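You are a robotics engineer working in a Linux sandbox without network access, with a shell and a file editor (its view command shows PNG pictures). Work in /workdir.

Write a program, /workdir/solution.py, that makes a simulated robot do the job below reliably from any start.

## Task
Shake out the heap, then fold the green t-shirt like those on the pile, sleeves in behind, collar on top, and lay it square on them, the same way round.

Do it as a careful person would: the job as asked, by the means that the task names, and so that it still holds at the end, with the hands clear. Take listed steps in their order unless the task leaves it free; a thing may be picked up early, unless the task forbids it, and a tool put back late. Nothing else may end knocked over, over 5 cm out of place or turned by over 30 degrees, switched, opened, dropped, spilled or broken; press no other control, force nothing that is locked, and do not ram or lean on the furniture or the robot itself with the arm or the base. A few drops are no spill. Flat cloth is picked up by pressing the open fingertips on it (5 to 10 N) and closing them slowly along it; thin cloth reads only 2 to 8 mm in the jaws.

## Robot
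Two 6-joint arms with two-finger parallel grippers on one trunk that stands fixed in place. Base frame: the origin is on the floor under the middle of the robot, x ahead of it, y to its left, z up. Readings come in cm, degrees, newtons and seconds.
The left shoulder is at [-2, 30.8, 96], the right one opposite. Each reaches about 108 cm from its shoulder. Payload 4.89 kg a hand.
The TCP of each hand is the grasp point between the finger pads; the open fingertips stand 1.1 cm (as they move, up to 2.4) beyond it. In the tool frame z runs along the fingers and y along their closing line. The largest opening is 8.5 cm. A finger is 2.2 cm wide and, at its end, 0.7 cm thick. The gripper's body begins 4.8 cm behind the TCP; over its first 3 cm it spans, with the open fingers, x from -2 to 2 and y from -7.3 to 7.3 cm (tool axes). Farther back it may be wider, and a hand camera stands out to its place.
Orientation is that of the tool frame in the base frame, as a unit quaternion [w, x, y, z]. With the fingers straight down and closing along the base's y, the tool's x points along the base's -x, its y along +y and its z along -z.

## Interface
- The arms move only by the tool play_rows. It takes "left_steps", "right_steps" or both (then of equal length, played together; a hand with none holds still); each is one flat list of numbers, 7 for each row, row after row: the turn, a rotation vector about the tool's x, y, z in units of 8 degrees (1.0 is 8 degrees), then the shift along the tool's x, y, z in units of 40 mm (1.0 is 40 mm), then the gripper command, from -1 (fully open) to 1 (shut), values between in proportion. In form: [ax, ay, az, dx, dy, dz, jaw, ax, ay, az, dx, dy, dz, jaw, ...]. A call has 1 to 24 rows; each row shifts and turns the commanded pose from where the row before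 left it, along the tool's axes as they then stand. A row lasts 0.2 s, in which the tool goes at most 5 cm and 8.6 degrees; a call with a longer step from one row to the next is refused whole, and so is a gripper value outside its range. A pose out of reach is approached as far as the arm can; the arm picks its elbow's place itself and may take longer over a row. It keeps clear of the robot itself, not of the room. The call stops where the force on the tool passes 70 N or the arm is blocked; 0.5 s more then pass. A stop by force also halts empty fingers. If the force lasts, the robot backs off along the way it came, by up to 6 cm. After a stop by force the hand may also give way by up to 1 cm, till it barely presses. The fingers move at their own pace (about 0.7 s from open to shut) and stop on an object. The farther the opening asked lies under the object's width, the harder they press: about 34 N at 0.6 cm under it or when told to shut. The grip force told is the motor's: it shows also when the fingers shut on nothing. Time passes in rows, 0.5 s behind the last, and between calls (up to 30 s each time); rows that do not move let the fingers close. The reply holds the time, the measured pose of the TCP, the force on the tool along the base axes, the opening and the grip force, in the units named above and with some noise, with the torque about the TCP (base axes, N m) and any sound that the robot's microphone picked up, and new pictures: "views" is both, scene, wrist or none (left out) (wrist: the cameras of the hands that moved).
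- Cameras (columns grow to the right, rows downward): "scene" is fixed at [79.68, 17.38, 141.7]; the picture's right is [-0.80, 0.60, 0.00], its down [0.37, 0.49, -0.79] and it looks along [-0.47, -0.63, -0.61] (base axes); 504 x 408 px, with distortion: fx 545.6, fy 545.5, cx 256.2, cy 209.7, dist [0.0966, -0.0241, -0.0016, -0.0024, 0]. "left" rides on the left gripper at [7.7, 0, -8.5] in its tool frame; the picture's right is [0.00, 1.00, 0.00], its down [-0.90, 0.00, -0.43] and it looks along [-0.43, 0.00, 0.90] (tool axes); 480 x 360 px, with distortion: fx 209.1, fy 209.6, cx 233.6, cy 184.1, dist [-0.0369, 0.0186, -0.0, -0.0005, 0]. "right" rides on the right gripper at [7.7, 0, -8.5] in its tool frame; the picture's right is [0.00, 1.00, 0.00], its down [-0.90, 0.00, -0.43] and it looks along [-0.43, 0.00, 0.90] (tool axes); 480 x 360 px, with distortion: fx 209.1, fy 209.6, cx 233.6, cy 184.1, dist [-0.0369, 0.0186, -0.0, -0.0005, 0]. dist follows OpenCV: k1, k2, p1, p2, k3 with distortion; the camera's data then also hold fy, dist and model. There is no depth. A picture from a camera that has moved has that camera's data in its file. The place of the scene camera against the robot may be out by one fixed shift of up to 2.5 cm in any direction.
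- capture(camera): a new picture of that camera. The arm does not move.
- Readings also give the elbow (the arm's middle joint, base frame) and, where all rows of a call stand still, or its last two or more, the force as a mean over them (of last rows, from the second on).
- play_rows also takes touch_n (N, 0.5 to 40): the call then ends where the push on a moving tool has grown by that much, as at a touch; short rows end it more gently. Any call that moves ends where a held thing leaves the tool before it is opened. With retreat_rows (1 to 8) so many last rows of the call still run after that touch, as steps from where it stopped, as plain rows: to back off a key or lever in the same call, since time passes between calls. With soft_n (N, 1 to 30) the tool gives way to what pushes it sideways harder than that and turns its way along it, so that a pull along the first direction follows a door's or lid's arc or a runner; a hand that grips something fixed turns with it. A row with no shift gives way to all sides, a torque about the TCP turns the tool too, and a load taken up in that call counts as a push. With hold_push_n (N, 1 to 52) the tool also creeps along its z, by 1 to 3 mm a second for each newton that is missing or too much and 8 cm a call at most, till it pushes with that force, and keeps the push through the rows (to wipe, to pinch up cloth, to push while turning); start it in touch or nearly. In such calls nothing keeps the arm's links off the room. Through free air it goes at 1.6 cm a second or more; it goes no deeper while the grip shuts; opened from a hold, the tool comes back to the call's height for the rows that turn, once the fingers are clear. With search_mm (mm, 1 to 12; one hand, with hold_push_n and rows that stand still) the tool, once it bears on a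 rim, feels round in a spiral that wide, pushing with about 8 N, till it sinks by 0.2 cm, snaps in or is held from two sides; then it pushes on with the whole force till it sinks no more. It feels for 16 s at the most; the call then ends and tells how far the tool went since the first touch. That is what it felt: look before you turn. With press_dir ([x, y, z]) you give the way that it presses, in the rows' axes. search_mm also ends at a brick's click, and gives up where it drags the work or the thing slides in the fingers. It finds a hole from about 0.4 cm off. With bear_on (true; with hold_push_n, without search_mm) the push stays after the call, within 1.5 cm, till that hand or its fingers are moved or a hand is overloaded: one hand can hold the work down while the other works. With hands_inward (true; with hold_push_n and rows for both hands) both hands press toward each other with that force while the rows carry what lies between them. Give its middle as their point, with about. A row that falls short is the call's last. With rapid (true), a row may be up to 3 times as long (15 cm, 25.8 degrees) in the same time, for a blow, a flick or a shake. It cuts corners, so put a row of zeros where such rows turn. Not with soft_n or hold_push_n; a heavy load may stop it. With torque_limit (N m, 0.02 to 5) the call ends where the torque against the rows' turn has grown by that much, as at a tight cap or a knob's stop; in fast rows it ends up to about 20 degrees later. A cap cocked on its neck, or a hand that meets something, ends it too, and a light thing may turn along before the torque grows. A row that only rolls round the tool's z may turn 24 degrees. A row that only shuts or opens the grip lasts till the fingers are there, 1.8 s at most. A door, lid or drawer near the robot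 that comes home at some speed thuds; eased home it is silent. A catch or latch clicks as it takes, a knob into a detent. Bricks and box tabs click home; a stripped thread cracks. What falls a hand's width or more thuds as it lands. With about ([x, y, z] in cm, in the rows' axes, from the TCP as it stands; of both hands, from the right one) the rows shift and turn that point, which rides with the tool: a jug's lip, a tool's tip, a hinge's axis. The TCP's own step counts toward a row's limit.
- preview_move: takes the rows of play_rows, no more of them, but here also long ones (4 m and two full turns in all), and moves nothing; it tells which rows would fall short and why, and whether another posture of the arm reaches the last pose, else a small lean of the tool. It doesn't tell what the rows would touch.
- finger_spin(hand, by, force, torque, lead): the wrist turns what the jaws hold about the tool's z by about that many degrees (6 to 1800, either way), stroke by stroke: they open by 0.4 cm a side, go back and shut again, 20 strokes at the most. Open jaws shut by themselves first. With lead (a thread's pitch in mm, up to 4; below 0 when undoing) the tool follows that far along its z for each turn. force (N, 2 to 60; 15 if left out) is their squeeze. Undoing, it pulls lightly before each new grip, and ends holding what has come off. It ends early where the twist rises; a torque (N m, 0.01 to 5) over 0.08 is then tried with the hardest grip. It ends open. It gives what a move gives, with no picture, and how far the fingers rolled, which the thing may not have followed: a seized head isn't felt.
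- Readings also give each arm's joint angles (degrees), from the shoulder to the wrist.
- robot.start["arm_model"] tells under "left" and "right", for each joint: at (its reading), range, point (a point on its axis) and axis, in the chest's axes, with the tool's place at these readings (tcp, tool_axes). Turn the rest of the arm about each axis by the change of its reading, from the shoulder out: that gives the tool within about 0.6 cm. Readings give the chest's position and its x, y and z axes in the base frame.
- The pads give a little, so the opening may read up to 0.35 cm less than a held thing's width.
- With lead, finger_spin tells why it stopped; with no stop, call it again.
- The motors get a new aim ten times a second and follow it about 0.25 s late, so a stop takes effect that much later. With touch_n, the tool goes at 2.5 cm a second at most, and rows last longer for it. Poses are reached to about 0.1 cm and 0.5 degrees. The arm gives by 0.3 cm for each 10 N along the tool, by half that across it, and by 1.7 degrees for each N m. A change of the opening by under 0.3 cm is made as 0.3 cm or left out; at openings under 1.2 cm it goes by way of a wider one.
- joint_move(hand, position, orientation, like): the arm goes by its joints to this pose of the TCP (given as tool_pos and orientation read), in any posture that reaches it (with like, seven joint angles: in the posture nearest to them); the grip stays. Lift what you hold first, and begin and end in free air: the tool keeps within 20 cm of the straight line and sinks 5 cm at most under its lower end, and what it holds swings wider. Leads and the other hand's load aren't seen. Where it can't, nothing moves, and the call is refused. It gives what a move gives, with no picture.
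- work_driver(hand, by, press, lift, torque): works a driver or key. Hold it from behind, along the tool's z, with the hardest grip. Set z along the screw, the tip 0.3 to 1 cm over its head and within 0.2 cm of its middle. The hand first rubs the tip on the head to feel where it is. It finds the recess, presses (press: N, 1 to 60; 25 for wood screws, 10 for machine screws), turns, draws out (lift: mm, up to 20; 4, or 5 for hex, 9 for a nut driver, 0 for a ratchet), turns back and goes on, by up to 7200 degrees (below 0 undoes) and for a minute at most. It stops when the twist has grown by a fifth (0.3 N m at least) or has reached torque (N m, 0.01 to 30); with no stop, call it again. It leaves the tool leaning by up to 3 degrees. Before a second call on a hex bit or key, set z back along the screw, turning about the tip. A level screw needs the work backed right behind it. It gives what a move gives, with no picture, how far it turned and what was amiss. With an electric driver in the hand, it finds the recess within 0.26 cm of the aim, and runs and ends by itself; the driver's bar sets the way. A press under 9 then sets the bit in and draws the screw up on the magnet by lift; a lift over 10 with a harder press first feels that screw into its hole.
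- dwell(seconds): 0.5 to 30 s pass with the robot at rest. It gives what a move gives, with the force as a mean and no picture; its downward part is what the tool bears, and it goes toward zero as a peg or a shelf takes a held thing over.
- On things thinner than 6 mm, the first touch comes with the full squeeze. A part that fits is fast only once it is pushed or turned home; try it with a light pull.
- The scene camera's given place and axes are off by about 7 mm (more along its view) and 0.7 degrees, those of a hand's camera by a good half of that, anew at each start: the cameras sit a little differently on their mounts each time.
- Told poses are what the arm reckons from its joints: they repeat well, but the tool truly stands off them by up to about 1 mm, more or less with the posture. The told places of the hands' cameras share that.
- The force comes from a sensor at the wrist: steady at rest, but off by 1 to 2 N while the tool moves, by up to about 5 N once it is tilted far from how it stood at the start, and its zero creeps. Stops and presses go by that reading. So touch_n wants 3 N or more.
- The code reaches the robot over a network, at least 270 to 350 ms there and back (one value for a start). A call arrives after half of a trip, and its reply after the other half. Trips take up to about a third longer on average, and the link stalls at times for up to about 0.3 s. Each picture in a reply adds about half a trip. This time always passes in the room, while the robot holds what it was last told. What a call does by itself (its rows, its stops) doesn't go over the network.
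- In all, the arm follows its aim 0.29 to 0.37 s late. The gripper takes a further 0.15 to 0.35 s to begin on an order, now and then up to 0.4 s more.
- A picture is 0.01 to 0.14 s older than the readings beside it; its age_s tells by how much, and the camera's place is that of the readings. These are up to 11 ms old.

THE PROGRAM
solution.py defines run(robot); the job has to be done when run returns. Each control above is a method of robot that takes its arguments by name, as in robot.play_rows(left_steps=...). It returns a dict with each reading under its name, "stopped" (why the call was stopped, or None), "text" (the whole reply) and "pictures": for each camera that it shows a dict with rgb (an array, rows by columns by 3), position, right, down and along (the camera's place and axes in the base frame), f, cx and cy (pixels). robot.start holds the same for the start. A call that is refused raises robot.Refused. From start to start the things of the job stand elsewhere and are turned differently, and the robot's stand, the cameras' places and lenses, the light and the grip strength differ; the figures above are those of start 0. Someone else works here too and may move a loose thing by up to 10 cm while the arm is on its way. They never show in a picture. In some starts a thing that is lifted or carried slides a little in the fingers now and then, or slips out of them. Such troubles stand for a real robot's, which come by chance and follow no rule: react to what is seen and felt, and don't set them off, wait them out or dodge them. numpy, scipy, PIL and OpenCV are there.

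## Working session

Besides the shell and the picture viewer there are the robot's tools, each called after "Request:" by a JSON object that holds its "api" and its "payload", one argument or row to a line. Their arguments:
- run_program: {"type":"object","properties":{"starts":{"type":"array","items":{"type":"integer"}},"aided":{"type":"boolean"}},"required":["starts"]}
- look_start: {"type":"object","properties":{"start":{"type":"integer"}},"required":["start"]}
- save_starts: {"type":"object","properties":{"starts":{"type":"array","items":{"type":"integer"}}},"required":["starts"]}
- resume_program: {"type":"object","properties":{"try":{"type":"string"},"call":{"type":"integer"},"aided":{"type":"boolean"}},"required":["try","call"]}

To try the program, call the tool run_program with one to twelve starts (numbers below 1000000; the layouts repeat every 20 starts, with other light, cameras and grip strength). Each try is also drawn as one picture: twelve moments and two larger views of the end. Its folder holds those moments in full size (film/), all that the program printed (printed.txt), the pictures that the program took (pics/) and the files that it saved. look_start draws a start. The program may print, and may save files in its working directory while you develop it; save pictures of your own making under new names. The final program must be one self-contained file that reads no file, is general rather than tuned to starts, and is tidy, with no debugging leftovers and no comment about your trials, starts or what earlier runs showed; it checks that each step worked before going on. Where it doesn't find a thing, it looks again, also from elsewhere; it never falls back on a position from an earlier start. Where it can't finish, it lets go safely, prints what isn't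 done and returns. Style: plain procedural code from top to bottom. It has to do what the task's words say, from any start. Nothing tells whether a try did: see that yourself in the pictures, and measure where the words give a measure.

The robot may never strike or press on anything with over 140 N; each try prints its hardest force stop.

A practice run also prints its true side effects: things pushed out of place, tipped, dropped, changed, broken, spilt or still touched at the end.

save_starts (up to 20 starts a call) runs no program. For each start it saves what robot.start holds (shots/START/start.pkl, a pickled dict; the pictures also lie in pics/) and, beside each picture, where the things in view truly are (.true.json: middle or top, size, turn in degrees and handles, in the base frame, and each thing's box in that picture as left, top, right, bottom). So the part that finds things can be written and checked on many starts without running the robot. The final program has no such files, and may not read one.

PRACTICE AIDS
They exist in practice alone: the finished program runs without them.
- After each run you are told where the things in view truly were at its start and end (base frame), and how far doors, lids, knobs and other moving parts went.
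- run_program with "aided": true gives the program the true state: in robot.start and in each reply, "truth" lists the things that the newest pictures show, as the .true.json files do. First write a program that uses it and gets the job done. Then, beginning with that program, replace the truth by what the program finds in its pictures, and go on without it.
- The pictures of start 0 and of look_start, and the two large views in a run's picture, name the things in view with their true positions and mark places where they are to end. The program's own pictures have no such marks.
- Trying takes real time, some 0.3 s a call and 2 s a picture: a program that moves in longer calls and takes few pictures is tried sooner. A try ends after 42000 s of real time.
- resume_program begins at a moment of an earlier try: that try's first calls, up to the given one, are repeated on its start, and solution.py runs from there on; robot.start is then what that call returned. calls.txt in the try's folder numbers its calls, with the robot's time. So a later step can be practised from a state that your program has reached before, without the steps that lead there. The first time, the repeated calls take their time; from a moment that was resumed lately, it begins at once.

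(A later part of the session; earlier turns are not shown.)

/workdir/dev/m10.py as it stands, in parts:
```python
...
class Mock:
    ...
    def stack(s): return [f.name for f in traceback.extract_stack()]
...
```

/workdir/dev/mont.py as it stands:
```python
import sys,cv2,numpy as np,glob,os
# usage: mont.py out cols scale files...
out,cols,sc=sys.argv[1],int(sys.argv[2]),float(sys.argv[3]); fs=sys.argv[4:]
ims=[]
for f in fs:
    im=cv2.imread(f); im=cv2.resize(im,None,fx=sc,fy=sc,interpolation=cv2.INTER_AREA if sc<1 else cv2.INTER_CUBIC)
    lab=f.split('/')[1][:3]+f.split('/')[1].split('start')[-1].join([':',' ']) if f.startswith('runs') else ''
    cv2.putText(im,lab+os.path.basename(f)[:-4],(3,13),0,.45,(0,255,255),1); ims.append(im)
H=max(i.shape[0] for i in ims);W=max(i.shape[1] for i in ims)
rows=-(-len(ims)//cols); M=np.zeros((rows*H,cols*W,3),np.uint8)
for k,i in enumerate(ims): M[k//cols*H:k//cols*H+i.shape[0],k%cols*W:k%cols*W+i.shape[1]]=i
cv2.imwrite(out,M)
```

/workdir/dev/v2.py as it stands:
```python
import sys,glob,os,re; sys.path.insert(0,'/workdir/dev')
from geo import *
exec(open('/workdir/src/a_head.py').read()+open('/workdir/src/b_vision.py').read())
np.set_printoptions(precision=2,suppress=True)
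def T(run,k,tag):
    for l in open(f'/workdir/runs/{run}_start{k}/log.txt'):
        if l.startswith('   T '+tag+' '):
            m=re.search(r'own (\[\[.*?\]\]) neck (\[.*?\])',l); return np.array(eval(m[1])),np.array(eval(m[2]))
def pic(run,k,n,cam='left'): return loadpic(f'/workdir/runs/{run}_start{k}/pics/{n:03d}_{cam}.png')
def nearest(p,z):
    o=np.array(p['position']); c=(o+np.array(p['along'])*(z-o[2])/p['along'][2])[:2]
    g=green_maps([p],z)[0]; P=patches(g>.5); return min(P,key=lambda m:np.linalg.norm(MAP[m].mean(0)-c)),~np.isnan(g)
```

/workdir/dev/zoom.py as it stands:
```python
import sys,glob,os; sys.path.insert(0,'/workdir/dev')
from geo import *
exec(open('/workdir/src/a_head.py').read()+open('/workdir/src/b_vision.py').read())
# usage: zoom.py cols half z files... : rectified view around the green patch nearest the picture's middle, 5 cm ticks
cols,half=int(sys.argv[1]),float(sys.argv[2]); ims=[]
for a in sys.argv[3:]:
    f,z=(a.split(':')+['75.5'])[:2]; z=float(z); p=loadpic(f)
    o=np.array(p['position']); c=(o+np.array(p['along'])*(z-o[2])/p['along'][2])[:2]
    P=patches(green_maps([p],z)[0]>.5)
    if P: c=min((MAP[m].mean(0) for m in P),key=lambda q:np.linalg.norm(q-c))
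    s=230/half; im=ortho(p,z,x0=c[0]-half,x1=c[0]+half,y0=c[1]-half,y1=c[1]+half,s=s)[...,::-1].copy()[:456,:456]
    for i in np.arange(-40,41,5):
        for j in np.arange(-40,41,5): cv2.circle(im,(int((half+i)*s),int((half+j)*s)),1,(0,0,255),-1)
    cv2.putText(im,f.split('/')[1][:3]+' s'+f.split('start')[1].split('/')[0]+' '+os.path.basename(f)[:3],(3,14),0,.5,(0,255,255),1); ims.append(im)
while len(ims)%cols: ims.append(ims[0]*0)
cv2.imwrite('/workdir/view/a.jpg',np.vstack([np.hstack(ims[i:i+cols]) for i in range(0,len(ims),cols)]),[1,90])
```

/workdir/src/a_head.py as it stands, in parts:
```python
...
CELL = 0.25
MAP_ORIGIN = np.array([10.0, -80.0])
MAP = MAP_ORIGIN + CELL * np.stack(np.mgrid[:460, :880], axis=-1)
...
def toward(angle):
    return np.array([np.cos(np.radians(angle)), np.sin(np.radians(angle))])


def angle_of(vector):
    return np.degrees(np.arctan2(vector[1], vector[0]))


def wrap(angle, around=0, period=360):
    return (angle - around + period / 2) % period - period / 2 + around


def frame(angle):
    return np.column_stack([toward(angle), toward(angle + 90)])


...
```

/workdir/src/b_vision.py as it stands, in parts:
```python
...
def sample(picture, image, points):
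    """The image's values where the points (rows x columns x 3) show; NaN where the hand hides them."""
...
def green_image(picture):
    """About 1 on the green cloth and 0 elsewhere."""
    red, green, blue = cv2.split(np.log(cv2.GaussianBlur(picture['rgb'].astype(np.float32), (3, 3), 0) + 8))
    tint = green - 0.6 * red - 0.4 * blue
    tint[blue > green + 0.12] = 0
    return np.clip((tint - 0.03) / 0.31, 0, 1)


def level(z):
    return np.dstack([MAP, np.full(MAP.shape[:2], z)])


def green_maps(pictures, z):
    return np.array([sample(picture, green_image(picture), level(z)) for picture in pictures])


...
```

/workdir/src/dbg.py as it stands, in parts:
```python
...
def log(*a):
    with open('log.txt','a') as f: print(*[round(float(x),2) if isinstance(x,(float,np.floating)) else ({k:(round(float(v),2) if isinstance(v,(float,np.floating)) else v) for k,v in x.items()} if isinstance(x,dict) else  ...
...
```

View /workdir/view/b.jpg

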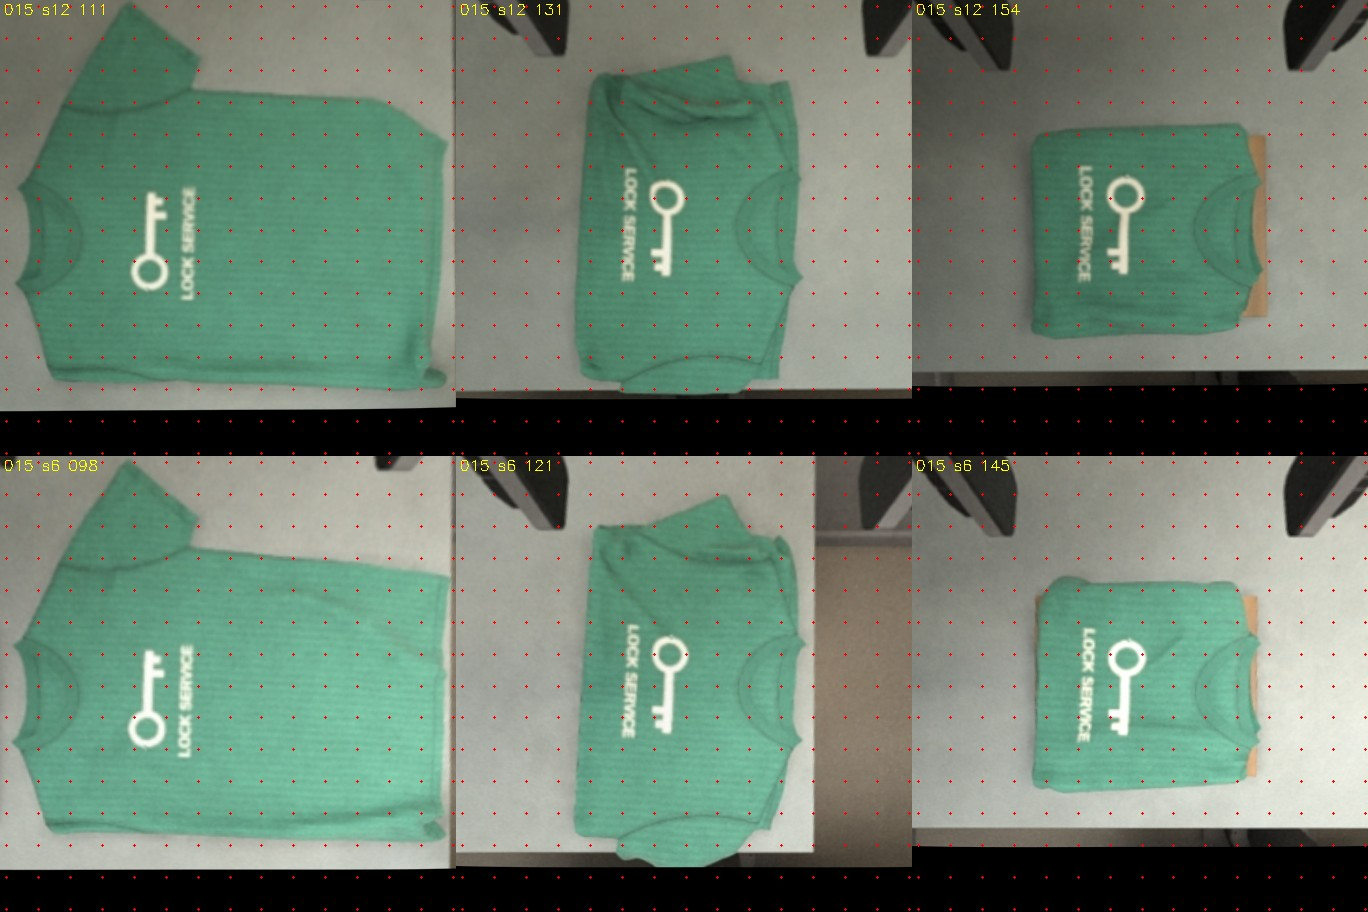

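```bash
cd /workdir && for d in runs/003_start0 runs/004_start0 runs/009_start0 runs/015_start12 runs/015_start6 runs/015_start3 runs/014_start1; do echo $d; ls -l --time-style=full-iso $d | awk '{print $7,$9}' | tr '\n' ' '; echo; tail -2 $d/calls.txt | cut -c1-200; ls -l --time-style=full-iso $d/pics | awk '{print $7}' | sed -n '2p;$p'; done
```

```text
runs/003_start0
  00:00:00.000000000 calls.txt 05:29:20.714325180 film 00:00:00.000000000 film.png 05:28:24.235451252 pics 05:28:24.250323116 printed.txt 05:24:54.595238757 solution.py 
6 19.3 s play_rows
7 22.4 s play_rows
00:00:00.000000000
00:00:00.000000000
runs/004_start0
  00:00:00.000000000 calls.txt 05:37:36.082343285 film 00:00:00.000000000 film.png 05:37:06.119830045 pics 05:37:06.126342191 printed.txt 05:33:16.045843238 solution.py 
8 29.2 s dwell
9 29.5 s capture
00:00:00.000000000
00:00:00.000000000
runs/009_start0
  00:00:00.000000000 calls.txt 08:14:29.330687332 film 00:00:00.000000000 film.png 08:13:57.226686159 pics 08:13:57.166686157 printed.txt 08:14:25.302687185 probe.pkl 08:13:56.837551162 solution.py 
90 30.7 s preview_move
91 31.0 s preview_move
00:00:00.000000000
00:00:00.000000000
runs/015_start12
  00:00:00.000000000 calls.txt 17:00:52.239841662 film 00:00:00.000000000 film.png 17:00:30.450242896 log.txt 17:00:30.373399331 pics 15:17:30.231614984 printed.txt 15:17:29.891293336 solution.py 
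135 389.0 s capture
136 391.9 s play_rows
00:00:00.000000000
00:00:00.000000000
runs/015_start6
  00:00:00.000000000 calls.txt 17:00:45.159841403 film 00:00:00.000000000 film.png 16:58:11.099835772 log.txt 16:58:11.085275523 pics 15:17:30.844624599 printed.txt 15:17:30.494898180 solution.py 
129 377.9 s play_rows
130 378.2 s capture
00:00:00.000000000
00:00:00.000000000
runs/015_start3
  00:00:00.000000000 calls.txt 16:46:24.863809960 film 00:00:00.000000000 film.png 16:44:33.871805903 log.txt 16:44:33.862069033 pics 15:17:30.326116790 printed.txt 15:17:29.960338122 solution.py 
98 286.3 s play_rows
99 286.6 s capture
00:00:00.000000000
00:00:00.000000000
runs/014_start1
  00:00:00.000000000 calls.txt 14:30:19.687511529 film 00:00:00.000000000 film.png 14:30:12.547511268 log.txt 14:30:10.690785886 pics 14:27:57.373535852 printed.txt 14:27:57.035016752 solution.py 
47 138.6 s capture
48 141.0 s play_rows
00:00:00.000000000
00:00:00.000000000
```

```bash
cd /workdir && python3 dev/zoom.py 3 36 runs/015_start8/pics/096_left.png runs/015_start8/pics/119_left.png runs/015_start8/pics/145_left.png:80 runs/015_start16/pics/097_left.png runs/015_start16/pics/120_left.png runs/015_start16/pics/149_left.png:80  runs/015_start1/pics/094_left.png runs/015_start1/pics/117_left.png runs/015_start1/pics/141_left.png:80 && cp view/a.jpg view/b.jpg; for k in 6 8 16 1 14; do echo == $k; grep -E "VAR|FLAT|HALF|length|STACK|pinched|T half|T flat|T stacked|cross hang t" runs/015_start$k/log.txt | cut -c1-260; done
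```

```text
== 6
VAR 6 {'way': 'ii', 'flat': 59, 'cross': 41, 'shoulder': 20, 'z': (30, 1.5)}
pinched t 100.8 | l [69.97, 11.42, 76.62] F[0.7, 0.3, 5.9] gap 0.49 g 27.2 | r [48.08, -35.1, 115.92] F[0.2, 0.0, 0.3] gap 8.53 g 0.1
pinched t 161.7 | l [44.78, 9.4, 76.72] F[1.4, 0.9, 0.6] gap 0.32 g 44.6 | r [81.77, -26.31, 83.95] F[0.2, 0.4, 0.3] gap 0.32 g 44.3
   T flat own [[35.5, -13.8, 74.2], [74.8, -13.8, 74.2], [92.4, 38.0, 74.3], [46.4, 39.4, 74.1]] neck [57.1, 52.5, 74.2] open 0.87 top 77.3 corners [[35.5, -13.8, 74.2], [76.0, -14.2, 74.5], [93.3, 37.3, 74.4], [36.5, 49.2, 74.5]]
FLAT 37 21.18 fit [56.41 52.38] 90.3 -1 0.98 edges 34.75 79.75 45.0 far_y 19.7 ends [(-13.0, 51.5), (-13.8, 52.5), (-14.5, 48.8)]
pinched t 212.1 | l [77.19, 19.6, 76.69] F[1.0, 0.5, 1.0] gap 0.35 g 31.5 | r [37.36, 21.21, 76.87] F[0.4, 0.1, 0.9] gap 0.35 g 44.4
cross hang t 220.2 | l [77.47, 26.99, 114.93] F[0.4, -0.3, -1.6] gap 0.35 g 31.1 | r [41.14, 7.88, 114.94] F[-0.2, 0.1, -1.2] gap 0.35 g 45.0
   T half own [[78.3, -8.9, 75.9], [33.3, -7.2, 74.3], [28.6, 6.3, 74.5], [83.1, -0.3, 74.7]] neck [54.2, -11.2, 74.7] open 0.5 top 78.0 corners [[32.3, -7.8, 74.7], [77.6, -10.0, 75.5], [79.9, 18.9, 75.5], [32.0, 22.3, 75.1]]
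HALF neck [ 53.64 -11.15] 0.92 [-0.56  0.05] width 51.75 angle -91.62 by print -94.53 21.57 54.71
   length -33.28 clear 23.25
pinched t 289.0 | l [40.24, 20.28, 76.84] F[1.3, -1.6, 5.5] gap 0.41 g 44.4 | r [39.63, -6.54, 76.8] F[-0.7, 1.5, 8.0] gap 0.64 g 17.5
   T stacked own [[61.3, 31.1, 79.0], [44.5, 32.3, 79.6], [55.6, 44.9, 79.3], [52.8, 41.0, 78.9]] neck [52.3, 29.1, 79.0] open 0.31 top 82.8 corners [[37.9, 61.7, 80.6], [38.4, 30.1, 79.7], [69.0, 31.6, 79.9], [69.4, 59.4, 80.0]]
STACK {'middle': array([53.01, 45.52]), 'angle': -88.51, 'size': array([33.94, 32.  ]), 'fullness': 0.97} rel [-0.27  0.29] print [-5.32  0.52] 52.55
== 8
VAR 8 {'way': 'ii', 'flat': 57.5, 'cross': 42.5, 'shoulder': 17, 'z': (29, 0)}
pinched t 89.9 | l [80.26, 17.81, 76.73] F[0.9, -0.7, 6.3] gap 0.48 g 22.4 | r [48.08, -35.04, 116.01] F[0.5, -0.1, 0.5] gap 8.52 g 0.0
pinched t 158.7 | l [42.82, 17.62, 76.74] F[0.3, 0.1, 2.0] gap 0.31 g 29.1 | r [81.73, -21.54, 84.0] F[0.4, 0.2, 0.0] gap 0.31 g 26.1
   T flat own [[36.9, -8.8, 74.2], [79.0, -6.5, 74.2], [92.8, 46.6, 74.4], [48.0, 45.4, 74.1]] neck [56.4, 58.4, 74.2] open 0.87 top 77.0 corners [[35.7, 53.2, 75.5], [36.9, -8.8, 74.2], [80.2, -6.8, 74.2], [93.7, 46.2, 74.2]]
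FLAT 37 25.38 fit [54.56 57.15] 95.19 -1 0.91 edges 37.0 80.25 43.25 far_y 26.56 ends [(-5.8, 55.8), (-6.2, 57.8), (-6.5, 54.8)]
pinched t 211.5 | l [77.86, 26.63, 76.78] F[-0.1, 0.0, 2.6] gap 0.36 g 25.0 | r [39.5, 25.47, 76.75] F[1.1, -0.1, 7.3] gap 0.43 g 33.9
cross hang t 220.5 | l [78.67, 34.2, 114.98] F[-5.3, -2.1, 0.6] gap 0.36 g 25.1 | r [42.71, 11.92, 115.03] F[4.0, 2.0, 0.1] gap 0.41 g 33.9
   T half own [[78.7, -4.9, 74.2], [34.6, 1.4, 74.2], [28.9, 12.5, 74.4], [78.3, 2.3, 75.0]] neck [54.1, -4.8, 74.5] open 0.5 top 77.5 corners [[26.1, 7.8, 73.1], [78.7, -4.9, 74.2], [79.5, 25.0, 75.3], [33.7, 29.7, 75.9]]
HALF neck [53.89 -4.44] 1.0 [-0.21  0.36] width 50.41 angle -90.78 by print -96.62 21.0 46.6
   length -33.52 clear 30.0
pinched t 293.6 | l [39.97, 26.98, 76.99] F[-0.3, -0.3, 0.9] gap 0.6 g 33.6 | r [39.86, -0.09, 76.91] F[0.3, 0.0, 1.3] gap 0.53 g 33.7
   T stacked own [[58.6, 36.2, 79.0], [44.7, 40.2, 79.0], [52.8, 52.7, 80.1], [47.0, 41.9, 78.9]] neck [51.2, 38.1, 80.5] open 0.27 top 85.0 corners [[36.9, 69.9, 80.6], [36.8, 37.4, 80.0], [63.0, 35.9, 80.2], [62.5, 65.8, 80.6]]
STACK {'middle': array([50.11, 52.11]), 'angle': -88.29, 'size': array([34.39, 29.32]), 'fullness': 0.95} rel [-0.76 -0.54] print [-4.57  1.73] 49.24
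== 16
VAR 16 {'way': 'ii', 'flat': 59, 'cross': 42.5, 'shoulder': 20, 'z': (29, 0)}
pinched t 96.6 | l [76.99, 9.85, 76.55] F[0.3, 0.4, 7.4] gap 0.53 g 22.0 | r [47.97, -34.91, 115.92] F[-0.3, 0.0, -0.3] gap 8.53 g 0.1
pinched t 155.5 | l [50.76, 8.2, 76.61] F[0.5, 0.5, 7.6] gap 0.36 g 22.4 | r [87.21, -26.9, 83.84] F[-0.5, 0.0, -0.3] gap 0.27 g 18.7
   T flat own [[36.7, -12.8, 73.6], [77.0, -14.1, 74.2], [96.8, 37.3, 74.2], [51.7, 38.5, 74.1]] neck [61.5, 51.8, 74.2] open 0.85 top 76.7 corners [[35.9, -12.2, 74.3], [78.3, -14.6, 74.2], [98.5, 35.7, 74.5], [40.9, 47.9, 74.7]]
FLAT 41.63 21.11 fit [60.45 51.15] 90.96 -1 0.93 edges 40.0 83.25 43.25 far_y 18.74 ends [(-12.0, 50.0), (-13.0, 51.5), (-13.2, 47.8)]
pinched t 201.8 | l [80.5, 18.7, 76.74] F[-0.4, -0.6, 0.3] gap 0.44 g 14.4 | r [42.48, 21.16, 76.74] F[0.1, -0.4, 8.1] gap 0.48 g 21.7
cross hang t 210.5 | l [82.49, 26.37, 114.96] F[-1.5, -0.6, -0.5] gap 0.4 g 13.6 | r [44.48, 7.59, 114.93] F[1.0, 0.8, -1.8] gap 0.48 g 21.9
   T half own [[78.5, -14.5, 74.3], [38.8, -6.3, 70.5], [35.2, 5.5, 59.4], [75.6, -0.8, 74.5]] neck [56.8, -9.9, 74.6] open 0.46 top 76.9 corners [[38.2, -9.4, 74.0], [78.8, -14.5, 75.6], [82.0, 18.9, 75.0], [34.8, 23.1, 73.6]]
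HALF neck [ 60.77 -11.96] 0.69 [ 3.97 -2.06] width 45.51 angle -85.83 by print -83.69 24.01 60.51
   length -35.93 clear 23.5
pinched t 292.0 | l [43.97, 20.59, 77.03] F[-0.6, -1.0, 1.3] gap 0.61 g 11.3 | r [46.21, -8.76, 76.8] F[0.0, 0.4, 7.6] gap 0.48 g 22.2
   T stacked own [[71.8, 34.0, 78.8], [52.5, 35.3, 78.9], [61.7, 49.5, 78.9], [60.1, 38.7, 78.9]] neck [52.0, 33.2, 81.0] open 0.28 top 84.4 corners [[41.9, 65.1, 79.3], [43.4, 31.1, 79.7], [72.3, 34.5, 80.2], [68.1, 60.7, 81.2]]
STACK {'middle': array([55.96, 46.48]), 'angle': -87.78, 'size': array([35.76, 29.97]), 'fullness': 0.93} rel [-1.37 -0.19] print [-7.54 -1.71] 58.48
== 1
VAR 1 {'way': 'ii', 'flat': 57.5, 'cross': 41, 'shoulder': 17, 'z': (30, 0)}
pinched t 96.0 | l [84.03, 2.59, 76.69] F[-0.4, 0.4, 0.8] gap 0.47 g 32.5 | r [48.04, -35.07, 116.09] F[-0.2, 0.1, 0.5] gap 8.53 g 0.1
pinched t 158.2 | l [45.47, 5.38, 76.68] F[0.5, 0.5, 2.3] gap 0.32 g 25.3 | r [82.07, -31.3, 84.1] F[-0.4, 0.1, 0.1] gap 0.32 g 31.8
   T flat own [[33.2, -19.5, 74.2], [73.7, -18.3, 74.2], [92.6, 33.4, 74.2], [47.4, 33.3, 74.1]] neck [56.9, 46.7, 74.2] open 0.87 top 76.4 corners [[33.2, -19.5, 74.2], [76.0, -19.3, 74.7], [93.4, 32.6, 74.7], [35.6, 42.5, 75.1]]
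FLAT 37 14.89 fit [56.16 46.41] 91.47 -1 0.97 edges 35.0 79.75 44.75 far_y 14.2 ends [(-17.2, 45.2), (-18.2, 46.8), (-19.5, 43.5)]
pinched t 209.4 | l [77.08, 14.27, 76.76] F[-0.2, 0.5, 2.4] gap 0.4 g 21.8 | r [37.36, 14.95, 76.65] F[0.5, 0.8, 5.5] gap 0.36 g 32.6
cross hang t 217.9 | l [77.12, 21.57, 114.97] F[1.2, -0.7, -0.2] gap 0.36 g 22.3 | r [41.34, 1.72, 115.0] F[0.5, 0.3, 0.0] gap 0.36 g 32.4
   T half own [[70.2, -11.4, 74.2], [33.3, -10.9, 72.8], [31.2, 0.0, 60.7], [78.4, -7.5, 74.7]] neck [53.0, -15.6, 74.4] open 0.46 top 77.4 corners [[32.1, -11.5, 72.8], [83.1, -6.6, 74.4], [79.0, 14.3, 75.0], [31.6, 16.5, 74.7]]
HALF neck [ 53.39 -16.18] 0.69 [ 0.39 -0.58] width 46.72 angle -93.75 by print -93.48 22.35 56.94
   length -32.99 clear 18.5
pinched t 286.0 | l [41.11, 15.45, 76.92] F[0.1, -1.2, 6.8] gap 0.36 g 32.6 | r [39.4, -11.0, 76.79] F[0.4, 0.9, 6.5] gap 0.4 g 32.5
   T stacked own [[45.6, 52.1, 79.0], [57.7, 51.7, 80.9], [57.8, 40.0, 79.8], [47.8, 38.5, 78.9]] neck [51.2, 25.2, 79.0] open 0.3 top 85.5 corners [[38.6, 56.7, 80.3], [38.3, 26.8, 80.4], [66.9, 27.4, 79.4], [66.5, 61.5, 79.7]]
STACK {'middle': array([52.04, 42.94]), 'angle': -91.78, 'size': array([37.94, 28.61]), 'fullness': 0.94} rel [-2.58  0.08] print [-6.08  0.09] 52.42
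== 14
VAR 14 {'way': 'ii', 'flat': 59, 'cross': 42.5, 'shoulder': 20, 'z': (31, -1)}
pinched t 103.4 | l [69.05, 3.34, 76.64] F[-0.4, -0.6, 7.8] gap 0.4 g 44.6 | r [47.92, -35.28, 116.02] F[-0.3, 0.3, 0.1] gap 8.53 g 0.1
pinched t 165.7 | l [42.45, -0.63, 76.62] F[0.5, -1.2, 7.7] gap 0.36 g 18.4 | r [81.82, -37.06, 84.07] F[-0.3, 0.5, -0.4] gap 0.28 g 39.2
   T flat own [[35.6, -24.0, 74.2], [70.6, -23.6, 74.2], [90.1, 23.6, 74.3], [46.1, 30.6, 74.1]] neck [56.9, 42.2, 74.2] open 0.83 top 76.9 corners [[33.9, -24.0, 75.6], [72.9, -24.7, 74.4], [91.0, 22.8, 74.1], [34.6, 38.1, 75.0]]
FLAT 36.05 11.08 fit [55.04 40.96] 85.1 -1 0.86 edges 34.25 75.75 41.5 far_y 6.32 ends [(-23.0, 40.0), (-24.2, 41.0), (-23.2, 35.8)]
pinched t 211.7 | l [73.32, 10.98, 76.69] F[-0.6, 0.6, 6.1] gap 0.36 g 44.4 | r [36.69, 11.14, 76.82] F[1.4, 0.0, 6.3] gap 0.4 g 44.6
cross hang t 220.7 | l [75.37, 18.6, 114.97] F[-3.4, -2.9, -2.4] gap 0.32 g 44.7 | r [38.64, -2.47, 114.95] F[3.3, 2.4, 0.0] gap 0.36 g 45.0
   T half own [[75.0, -10.0, 74.2], [37.5, -12.4, 74.2], [30.0, 2.3, 74.3], [75.7, -6.7, 75.2]] neck [52.8, -13.8, 74.8] open 0.5 top 77.7 corners [[26.1, 13.9, 74.7], [35.7, -14.0, 74.2], [76.1, -14.6, 74.2], [80.3, 14.0, 74.2]]
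HALF neck [ 54.64 -17.93] 0.54 [ 1.84 -4.13] width 52.76 angle -86.27 by print -89.33 25.07 43.98
   length -36.5 clear 18.0
pinched t 293.4 | l [38.1, 15.33, 76.93] F[0.8, -0.5, 1.5] gap 0.32 g 36.9 | r [40.0, -14.64, 76.7] F[0.8, 0.4, 1.2] gap 0.32 g 28.6
   T stacked own [[54.2, 25.0, 79.0], [40.0, 29.4, 79.9], [54.3, 47.4, 79.4], [49.8, 37.1, 78.9]] neck [52.6, 28.0, 80.0] open 0.3 top 83.0 corners [[40.1, 25.0, 79.2], [66.3, 23.2, 78.7], [66.2, 58.3, 80.0], [38.0, 58.2, 79.5]]
STACK {'middle': array([52.67, 40.68]), 'angle': -86.6, 'size': array([36.54, 30.28]), 'fullness': 0.95} rel [-1.59  0.11] print [-10.32   2.34] 48.66
```

View /workdir/view/b.jpg

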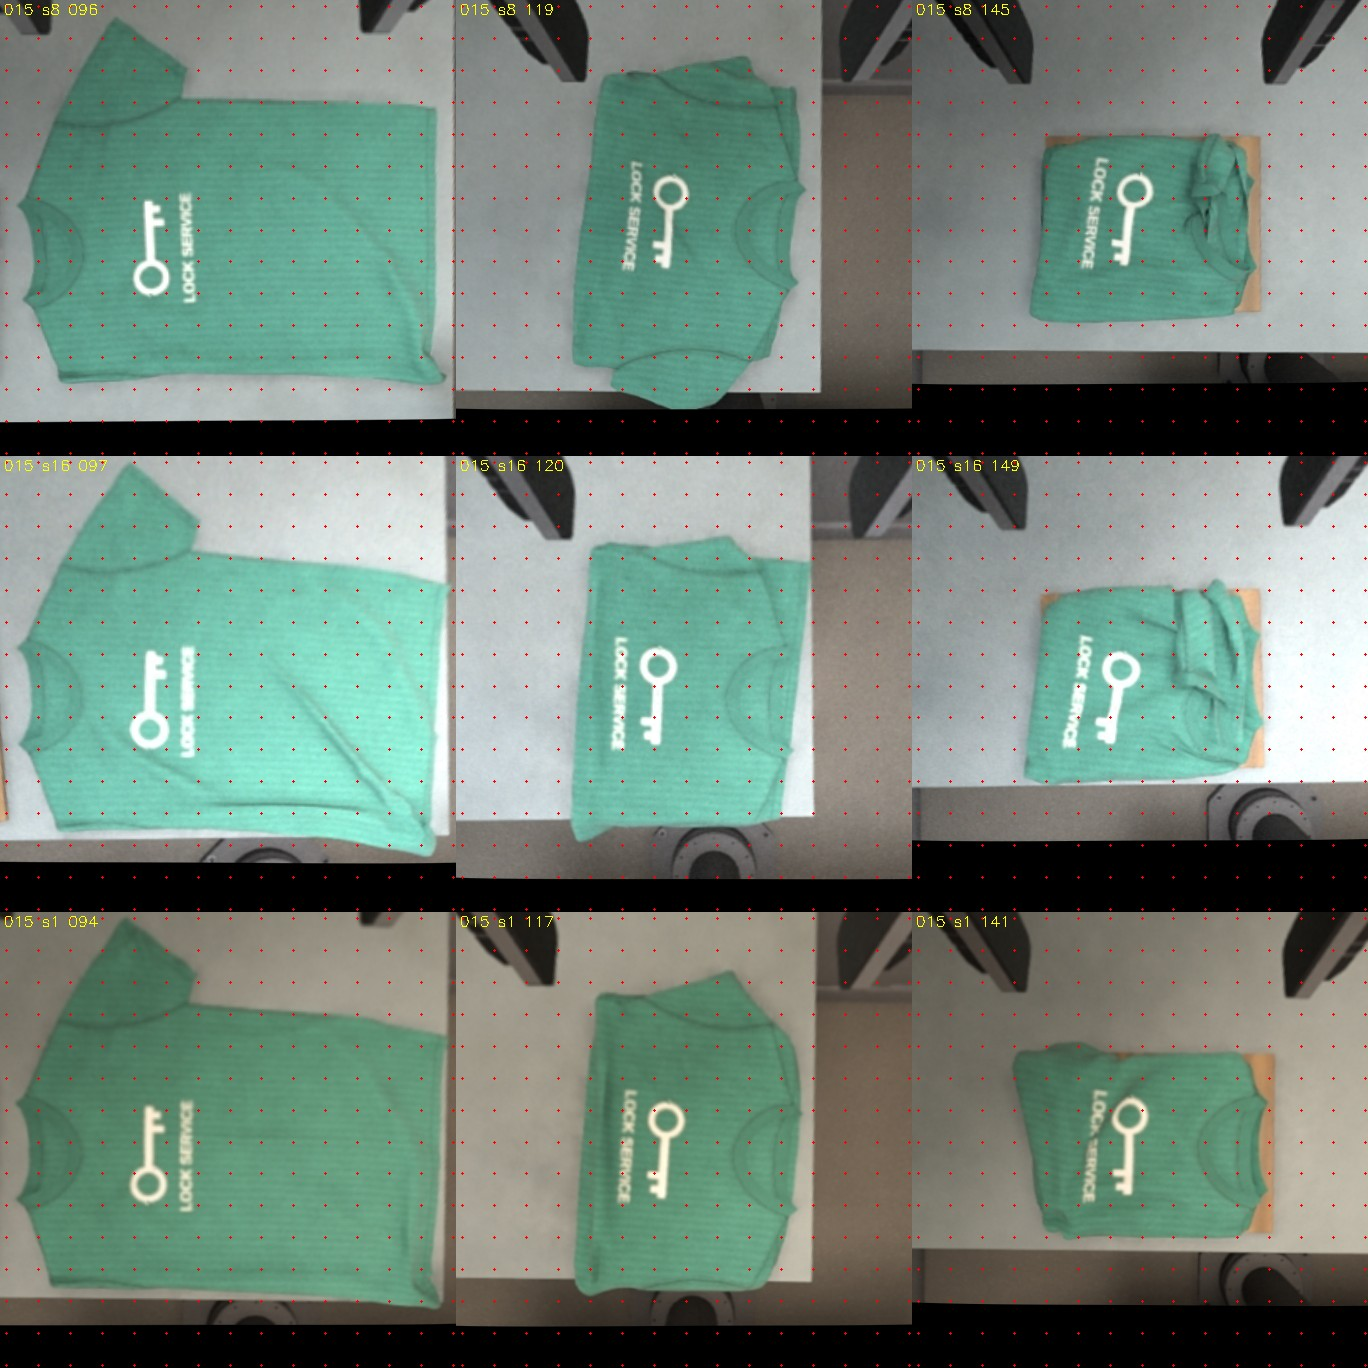

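```bash
cd /workdir && for k in 8 16 6 12 1 14; do ls runs/015_start$k/pics | grep scene.png | tr '\n' ' '; echo; grep -E "^over|T over|^laid" runs/015_start$k/log.txt | cut -c1-260; done; python3 dev/mont.py view/a.jpg 3 0.9 $(for k in 8 16 6 12 1 14; do ls runs/015_start$k/pics/*scene.png | tail -1; done)
```

```text
000_scene.png 111_scene.png 137_scene.png 
over t 304.9 | l [43.32, 66.96, 133.17] F[-1.5, -0.8, 0.1] gap 0.6 g 34.3 | r [44.1, 39.23, 133.24] F[0.8, -0.4, 0.4] gap 0.53 g 33.6
   T over own [[46.2, 35.6, 95.2], [43.8, 41.9, 127.9], [40.2, 51.1, 115.5], [43.8, 41.9, 85.2]] neck [48.9, 37.6, 121.5] open 0.08 top 134.7 corners [[40.0, 67.6, 127.4], [43.8, 35.8, 96.6], [51.9, 36.6, 114.2], [44.4, 69.1, 128.5]]
laid t 314.6 | l [37.74, 66.98, 82.07] F[6.7, -1.5, 16.2] gap 0.6 g 33.7 | r [38.29, 39.15, 81.84] F[3.7, -0.5, 5.0] gap 0.53 g 33.9
000_scene.png 112_scene.png 141_scene.png 
over t 302.4 | l [48.58, 63.11, 134.33] F[-0.2, -0.6, 0.0] gap 0.53 g 21.7 | r [49.54, 32.95, 134.08] F[-1.4, 0.0, -2.3] gap 0.44 g 21.6
   T over own [[54.3, 32.5, 101.1], [47.5, 35.0, 121.6], [44.9, 48.5, 111.8], [49.7, 38.5, 91.2]] neck [54.2, 35.5, 126.3] open 0.09 top 135.3 corners [[43.8, 65.0, 126.0], [46.4, 34.2, 101.1], [56.6, 33.6, 119.1], [49.5, 64.6, 130.1]]
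laid t 312.1 | l [42.65, 62.93, 82.58] F[0.9, -0.7, 1.2] gap 0.57 g 21.4 | r [43.82, 32.65, 82.61] F[0.2, -0.2, 0.1] gap 0.44 g 21.9
000_scene.png 113_scene.png 137_scene.png 164_scene.png 
over t 299.5 | l [45.15, 60.59, 134.84] F[0.8, -0.3, -1.2] gap 0.35 g 44.5 | r [46.09, 33.01, 134.83] F[-1.9, -0.2, -2.0] gap 0.64 g 17.2
   T over own [[46.9, 31.2, 95.2], [43.9, 33.6, 128.4], [43.5, 44.4, 116.0], [47.5, 40.4, 86.7]] neck [49.3, 30.2, 121.9] open 0.08 top 135.7 corners [[39.6, 59.8, 129.9], [45.7, 30.7, 95.3], [50.3, 27.5, 114.5], [51.2, 58.9, 98.8]]
laid t 309.1 | l [39.08, 60.52, 83.14] F[1.9, -0.2, 0.0] gap 0.35 g 44.7 | r [40.33, 32.76, 83.16] F[-0.3, -0.3, 0.3] gap 0.64 g 16.1
000_scene.png 123_scene.png 146_scene.png 
over t 320.7 | l [45.04, 57.45, 135.42] F[-0.6, -0.6, 0.3] gap 0.65 g 16.6 | r [45.78, 28.93, 135.27] F[-0.3, -0.7, -1.9] gap 0.65 g 19.4
   T over own [[48.3, 26.4, 95.6], [46.0, 31.1, 128.5], [42.2, 39.0, 117.3], [47.9, 37.1, 85.6]] neck [49.7, 26.2, 121.3] open 0.07 top 136.3 corners [[41.4, 56.3, 131.2], [45.3, 27.5, 132.7], [50.6, 23.7, 113.9], [50.1, 55.5, 100.1]]
laid t 330.5 | l [38.89, 57.28, 83.47] F[0.5, 0.2, 0.7] gap 0.65 g 16.9 | r [39.82, 28.91, 83.56] F[0.2, -0.4, -0.8] gap 0.65 g 19.0
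000_scene.png 109_scene.png 133_scene.png 
over t 296.6 | l [45.41, 55.88, 134.18] F[0.6, -0.4, -0.6] gap 0.32 g 32.8 | r [44.78, 28.45, 134.54] F[-0.3, -0.1, 0.4] gap 0.36 g 32.9
   T over own [[45.2, 51.1, 82.1], [40.2, 54.2, 100.3], [42.1, 40.1, 112.6], [47.4, 37.2, 85.3]] neck [45.8, 25.6, 120.8] open 0.09 top 134.4 corners [[39.3, 56.9, 106.4], [45.4, 23.1, 113.4], [47.2, 24.5, 128.7], [48.1, 62.2, 93.7]]
laid t 306.5 | l [39.52, 55.77, 82.8] F[1.7, -0.4, 1.2] gap 0.36 g 32.7 | r [38.86, 28.56, 82.72] F[0.5, 0.0, 0.9] gap 0.36 g 32.8
000_scene.png 109_scene.png 136_scene.png 
over t 304.0 | l [45.15, 57.65, 134.34] F[-0.7, -1.0, -1.5] gap 0.32 g 36.8 | r [45.92, 26.92, 134.42] F[-0.4, 0.0, 0.5] gap 0.32 g 29.2
   T over own [[42.9, 24.4, 93.1], [44.8, 29.1, 131.2], [43.0, 46.9, 114.9], [49.3, 36.4, 83.9]] neck [48.8, 28.3, 120.7] open 0.08 top 134.6 corners [[40.7, 57.8, 125.0], [41.5, 24.7, 93.1], [51.9, 26.8, 113.5], [45.7, 59.2, 129.8]]
laid t 313.9 | l [39.06, 57.79, 82.57] F[0.5, 0.0, 0.0] gap 0.32 g 36.8 | r [39.99, 26.85, 82.54] F[0.1, 0.1, 0.9] gap 0.32 g 29.1
```

View /workdir/view/a.jpg

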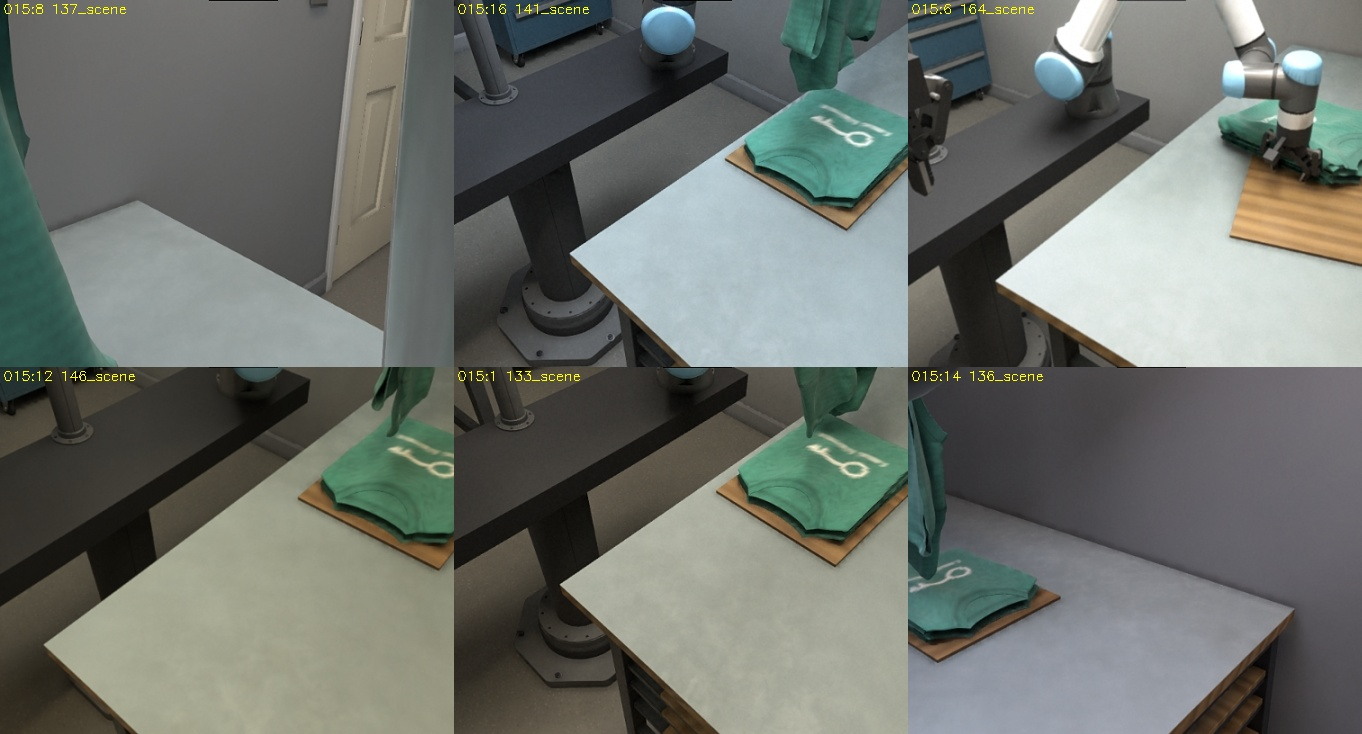

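```bash
cd /workdir && cat > dev/v3.py <<'E'
exec(open('/workdir/dev/v2.py').read())
def creases(p):
    g=np.log(p['rgb'].astype(np.float32)[...,1]+8)
    return g
def crop(p,z,c,ang,h=22,s=.125):
    G=np.stack(np.mgrid[-h:h:s,-h:h:s],-1)*(-1,-1)@frame(ang).T+c
    return sample(p,creases(p),np.dstack([G,np.full(G.shape[:2],z)]))
if __name__=='__main__':
  ims=[]
  for k,ns in {12:(111,131,154),6:(98,121,145),8:(96,119,145),16:(97,120,149)}.items():
    for n,tag,z,a in zip(ns,('flat','half','stacked'),(74.7,75.2,81),(91,-91,-88)):
        own,neck=T('015',k,tag); I=np.nan_to_num(crop(pic('015',k,n),z,neck[:2]-10*toward(a),a,20),nan=4.5)
        D=cv2.GaussianBlur(I,(0,0),8)-cv2.GaussianBlur(I,(0,0),2.5)
        ims.append(np.clip(128-D*1500,0,255).astype(np.uint8))
  cv2.imwrite('view/a.jpg',np.hstack([np.vstack(ims[i:i+3]) for i in range(0,12,3)]))
E
python3 dev/v3.py
```

```text
(no output)
```

View /workdir/view/a.jpg

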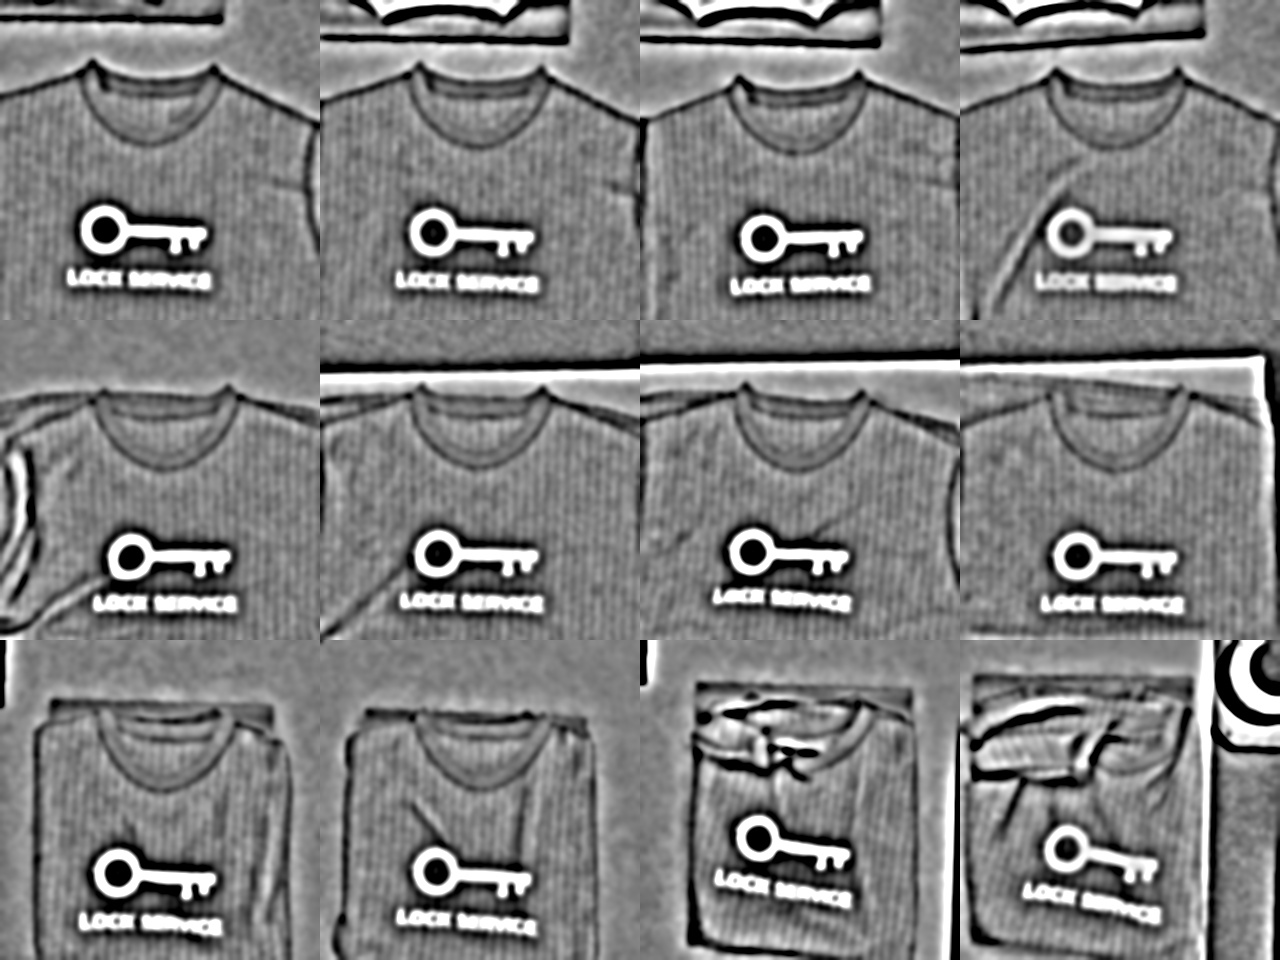

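```bash
cd /workdir && cat > dev/v4.py <<'E'
exec(open('/workdir/dev/v2.py').read())
def shading(picture,z):
    light=np.log(picture['rgb'][...,1].astype(np.float32)+8)
    light[ndimage.minimum_filter(green_image(picture),3)<0.55]=np.nan
    light=sample(picture,light,level(z)); known=np.isfinite(light).astype(np.float32); light=np.nan_to_num(light)
    fine,broad=(cv2.GaussianBlur(light,(0,0),s)/(cv2.GaussianBlur(known,(0,0),s)+1e-6) for s in (1,4))
    return (broad-fine)*known
def seam(a=8.7,b=10.4,c=2):
    t=np.radians(np.linspace(-75,75,40)); return np.c_[c-b*np.cos(t),a*np.sin(t)]
def fit_collar(D,neck,angle,S):
    necks=neck+CELL*np.mgrid[-24:25,-24:25].reshape(2,-1).T
    v=ndimage.map_coordinates(D,((necks[:,None]+S@frame(angle).T-MAP_ORIGIN)/CELL).T,order=1)
    sc=np.clip(v,-.02,.02).mean(0); b=np.argmax(sc); far=np.linalg.norm(necks-necks[b],axis=1)>1.5
    return necks[b],sc[b],np.mean(v[:,b]>.008),sc[far].max()
def print_pose(p,z,mask):
    green=np.nan_to_num(green_maps([p],z)[0],nan=1); w=np.clip(1-green/.7,0,1)*(ndimage.distance_transform_edt(mask)*CELL>2)
    m=np.average(MAP.reshape(-1,2),0,w.ravel()); C=np.cov(MAP.reshape(-1,2).T,aweights=w.ravel()); e,V=np.linalg.eigh(C)
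    return m,angle_of(V[:,0])+6.3,w.sum()*CELL**2,np.sqrt(e)
if __name__=='__main__':
  R=[]
  for k,ns in {12:(111,131,154),6:(98,121,145),8:(96,119,145),16:(97,120,149),1:(94,117,141),14:(97,117,144)}.items():
    for n,tag,z,a in zip(ns,('flat','half','stacked'),(74.7,75.2,81),(91,-91,-88)):
        own,neck=T('015',k,tag); p=pic('015',k,n); D=shading(p,z); mask,_=nearest(p,z); m,pa,area,sd=print_pose(p,z,mask); pa=wrap(pa,a,180)
        r=fit_collar(D,m+21.6*toward(pa),pa,seam()); inner=ndimage.distance_transform_edt(mask)*CELL>2.5
        print(k,tag,'err',(r[0]-neck[:2])@frame(a),np.round(r[1:],3),'print',round(pa,1),round(angle_of(r[0]-m),1),round(np.linalg.norm(r[0]-m),1),round(area),sd,'rough',[round((np.abs(D[inner])>t).sum()*CELL**2,1) for t in (.04,.07,.1)])
        R.append((D,neck[:2],a,tag))
  for a in (8.1,8.4,8.7,9):
    print(a,[round(np.mean([fit_collar(D,n,an,seam(a,c+8.4,c))[1] for D,n,an,tag in R if tag!='stacked']),4) for c in (0.5,2,3,4)])
E
python3 dev/v4.py
```

```text
12 flat err [0.32 1.19] [0.02 1.   0.01] print 89.4 87.3 21.4 49 [2.97 4.8 ] rough [np.float64(32.6), np.float64(2.6), np.float64(0.0)]
12 half err [-0.38 -0.68] [0.02 1.   0.01] print -89.4 -90.7 21.4 47 [2.93 4.76] rough [np.float64(95.6), np.float64(32.3), np.float64(6.9)]
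12 stacked err [-0.25 -0.58] [0.02 1.   0.01] print -91.2 -92.6 21.4 48 [2.93 4.76] rough [np.float64(15.6), np.float64(0.0), np.float64(0.0)]
6 flat err [0.07 0.11] [0.02 1.   0.01] print 89.1 87.1 21.6 57 [2.99 4.79] rough [np.float64(49.4), np.float64(9.7), np.float64(0.0)]
6 half err [0.04 0.1 ] [0.02 1.   0.01] print -92.1 -92.8 21.6 55 [2.96 4.78] rough [np.float64(58.8), np.float64(14.1), np.float64(2.1)]
6 stacked err [ 0.04 -0.28] [0.02 0.97 0.01] print -94.1 -92.8 21.6 53 [2.92 4.65] rough [np.float64(15.2), np.float64(0.0), np.float64(0.0)]
8 flat err [-0.71  0.33] [0.02 1.   0.01] print 92.7 91.4 21.1 52 [2.9 4.7] rough [np.float64(24.4), np.float64(2.9), np.float64(0.0)]
8 half err [-0.19 -0.09] [0.02 0.97 0.01] print -94.8 -96.2 21.2 47 [2.8  4.61] rough [np.float64(44.9), np.float64(10.6), np.float64(0.4)]
8 stacked err [ 3.57 -1.84] [0.01 0.68 0.01] print -98.0 -97.3 21.6 47 [2.84 4.54] rough [np.float64(62.4), np.float64(26.5), np.float64(13.8)]
16 flat err [-0.15  0.58] [0.02 1.   0.01] print 90.6 87.3 21.6 69 [3.04 4.78] rough [np.float64(91.6), np.float64(26.4), np.float64(11.4)]
16 half err [-0.23  0.15] [0.02 1.   0.01] print -93.1 -93.1 21.6 60 [2.94 4.79] rough [np.float64(27.1), np.float64(2.2), np.float64(0.5)]
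16 stacked err [ 1.95 -0.6 ] [0.01 0.65 0.  ] print -102.8 -97.4 21.5 58 [2.92 4.64] rough [np.float64(95.4), np.float64(40.4), np.float64(20.6)]
1 flat err [0.01 0.21] [0.02 1.   0.01] print 90.0 88.7 21.4 59 [3.03 4.79] rough [np.float64(19.9), np.float64(0.9), np.float64(0.0)]
1 half err [-0.2  -0.18] [0.02 1.   0.01] print -94.5 -95.1 21.6 57 [2.94 4.79] rough [np.float64(48.5), np.float64(8.4), np.float64(0.7)]
1 stacked err [-0.2  -0.08] [0.02 1.   0.01] print -94.6 -92.7 21.1 52 [2.7  4.81] rough [np.float64(15.4), np.float64(0.8), np.float64(0.0)]
14 flat err [-0.81  0.65] [0.02 0.97 0.01] print 87.3 86.6 21.4 48 [2.94 4.65] rough [np.float64(83.6), np.float64(16.2), np.float64(3.1)]
14 half err [ 0.16 -0.58] [0.02 0.93 0.01] print -91.7 -95.8 21.2 44 [2.69 4.72] rough [np.float64(99.8), np.float64(20.4), np.float64(5.2)]
14 stacked err [-0.13 -0.11] [0.02 1.   0.01] print -94.4 -95.8 21.4 48 [2.82 4.8 ] rough [np.float64(41.9), np.float64(5.8), np.float64(2.3)]
8.1 [np.float32(0.0194), np.float32(0.0167), np.float32(0.0155), np.float32(0.0153)]
8.4 [np.float32(0.0197), np.float32(0.0188), np.float32(0.0169), np.float32(0.0151)]
8.7 [np.float32(0.0189), np.float32(0.0195), np.float32(0.0186), np.float32(0.0169)]
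9 [np.float32(0.0172), np.float32(0.019), np.float32(0.019), np.float32(0.0182)]
```

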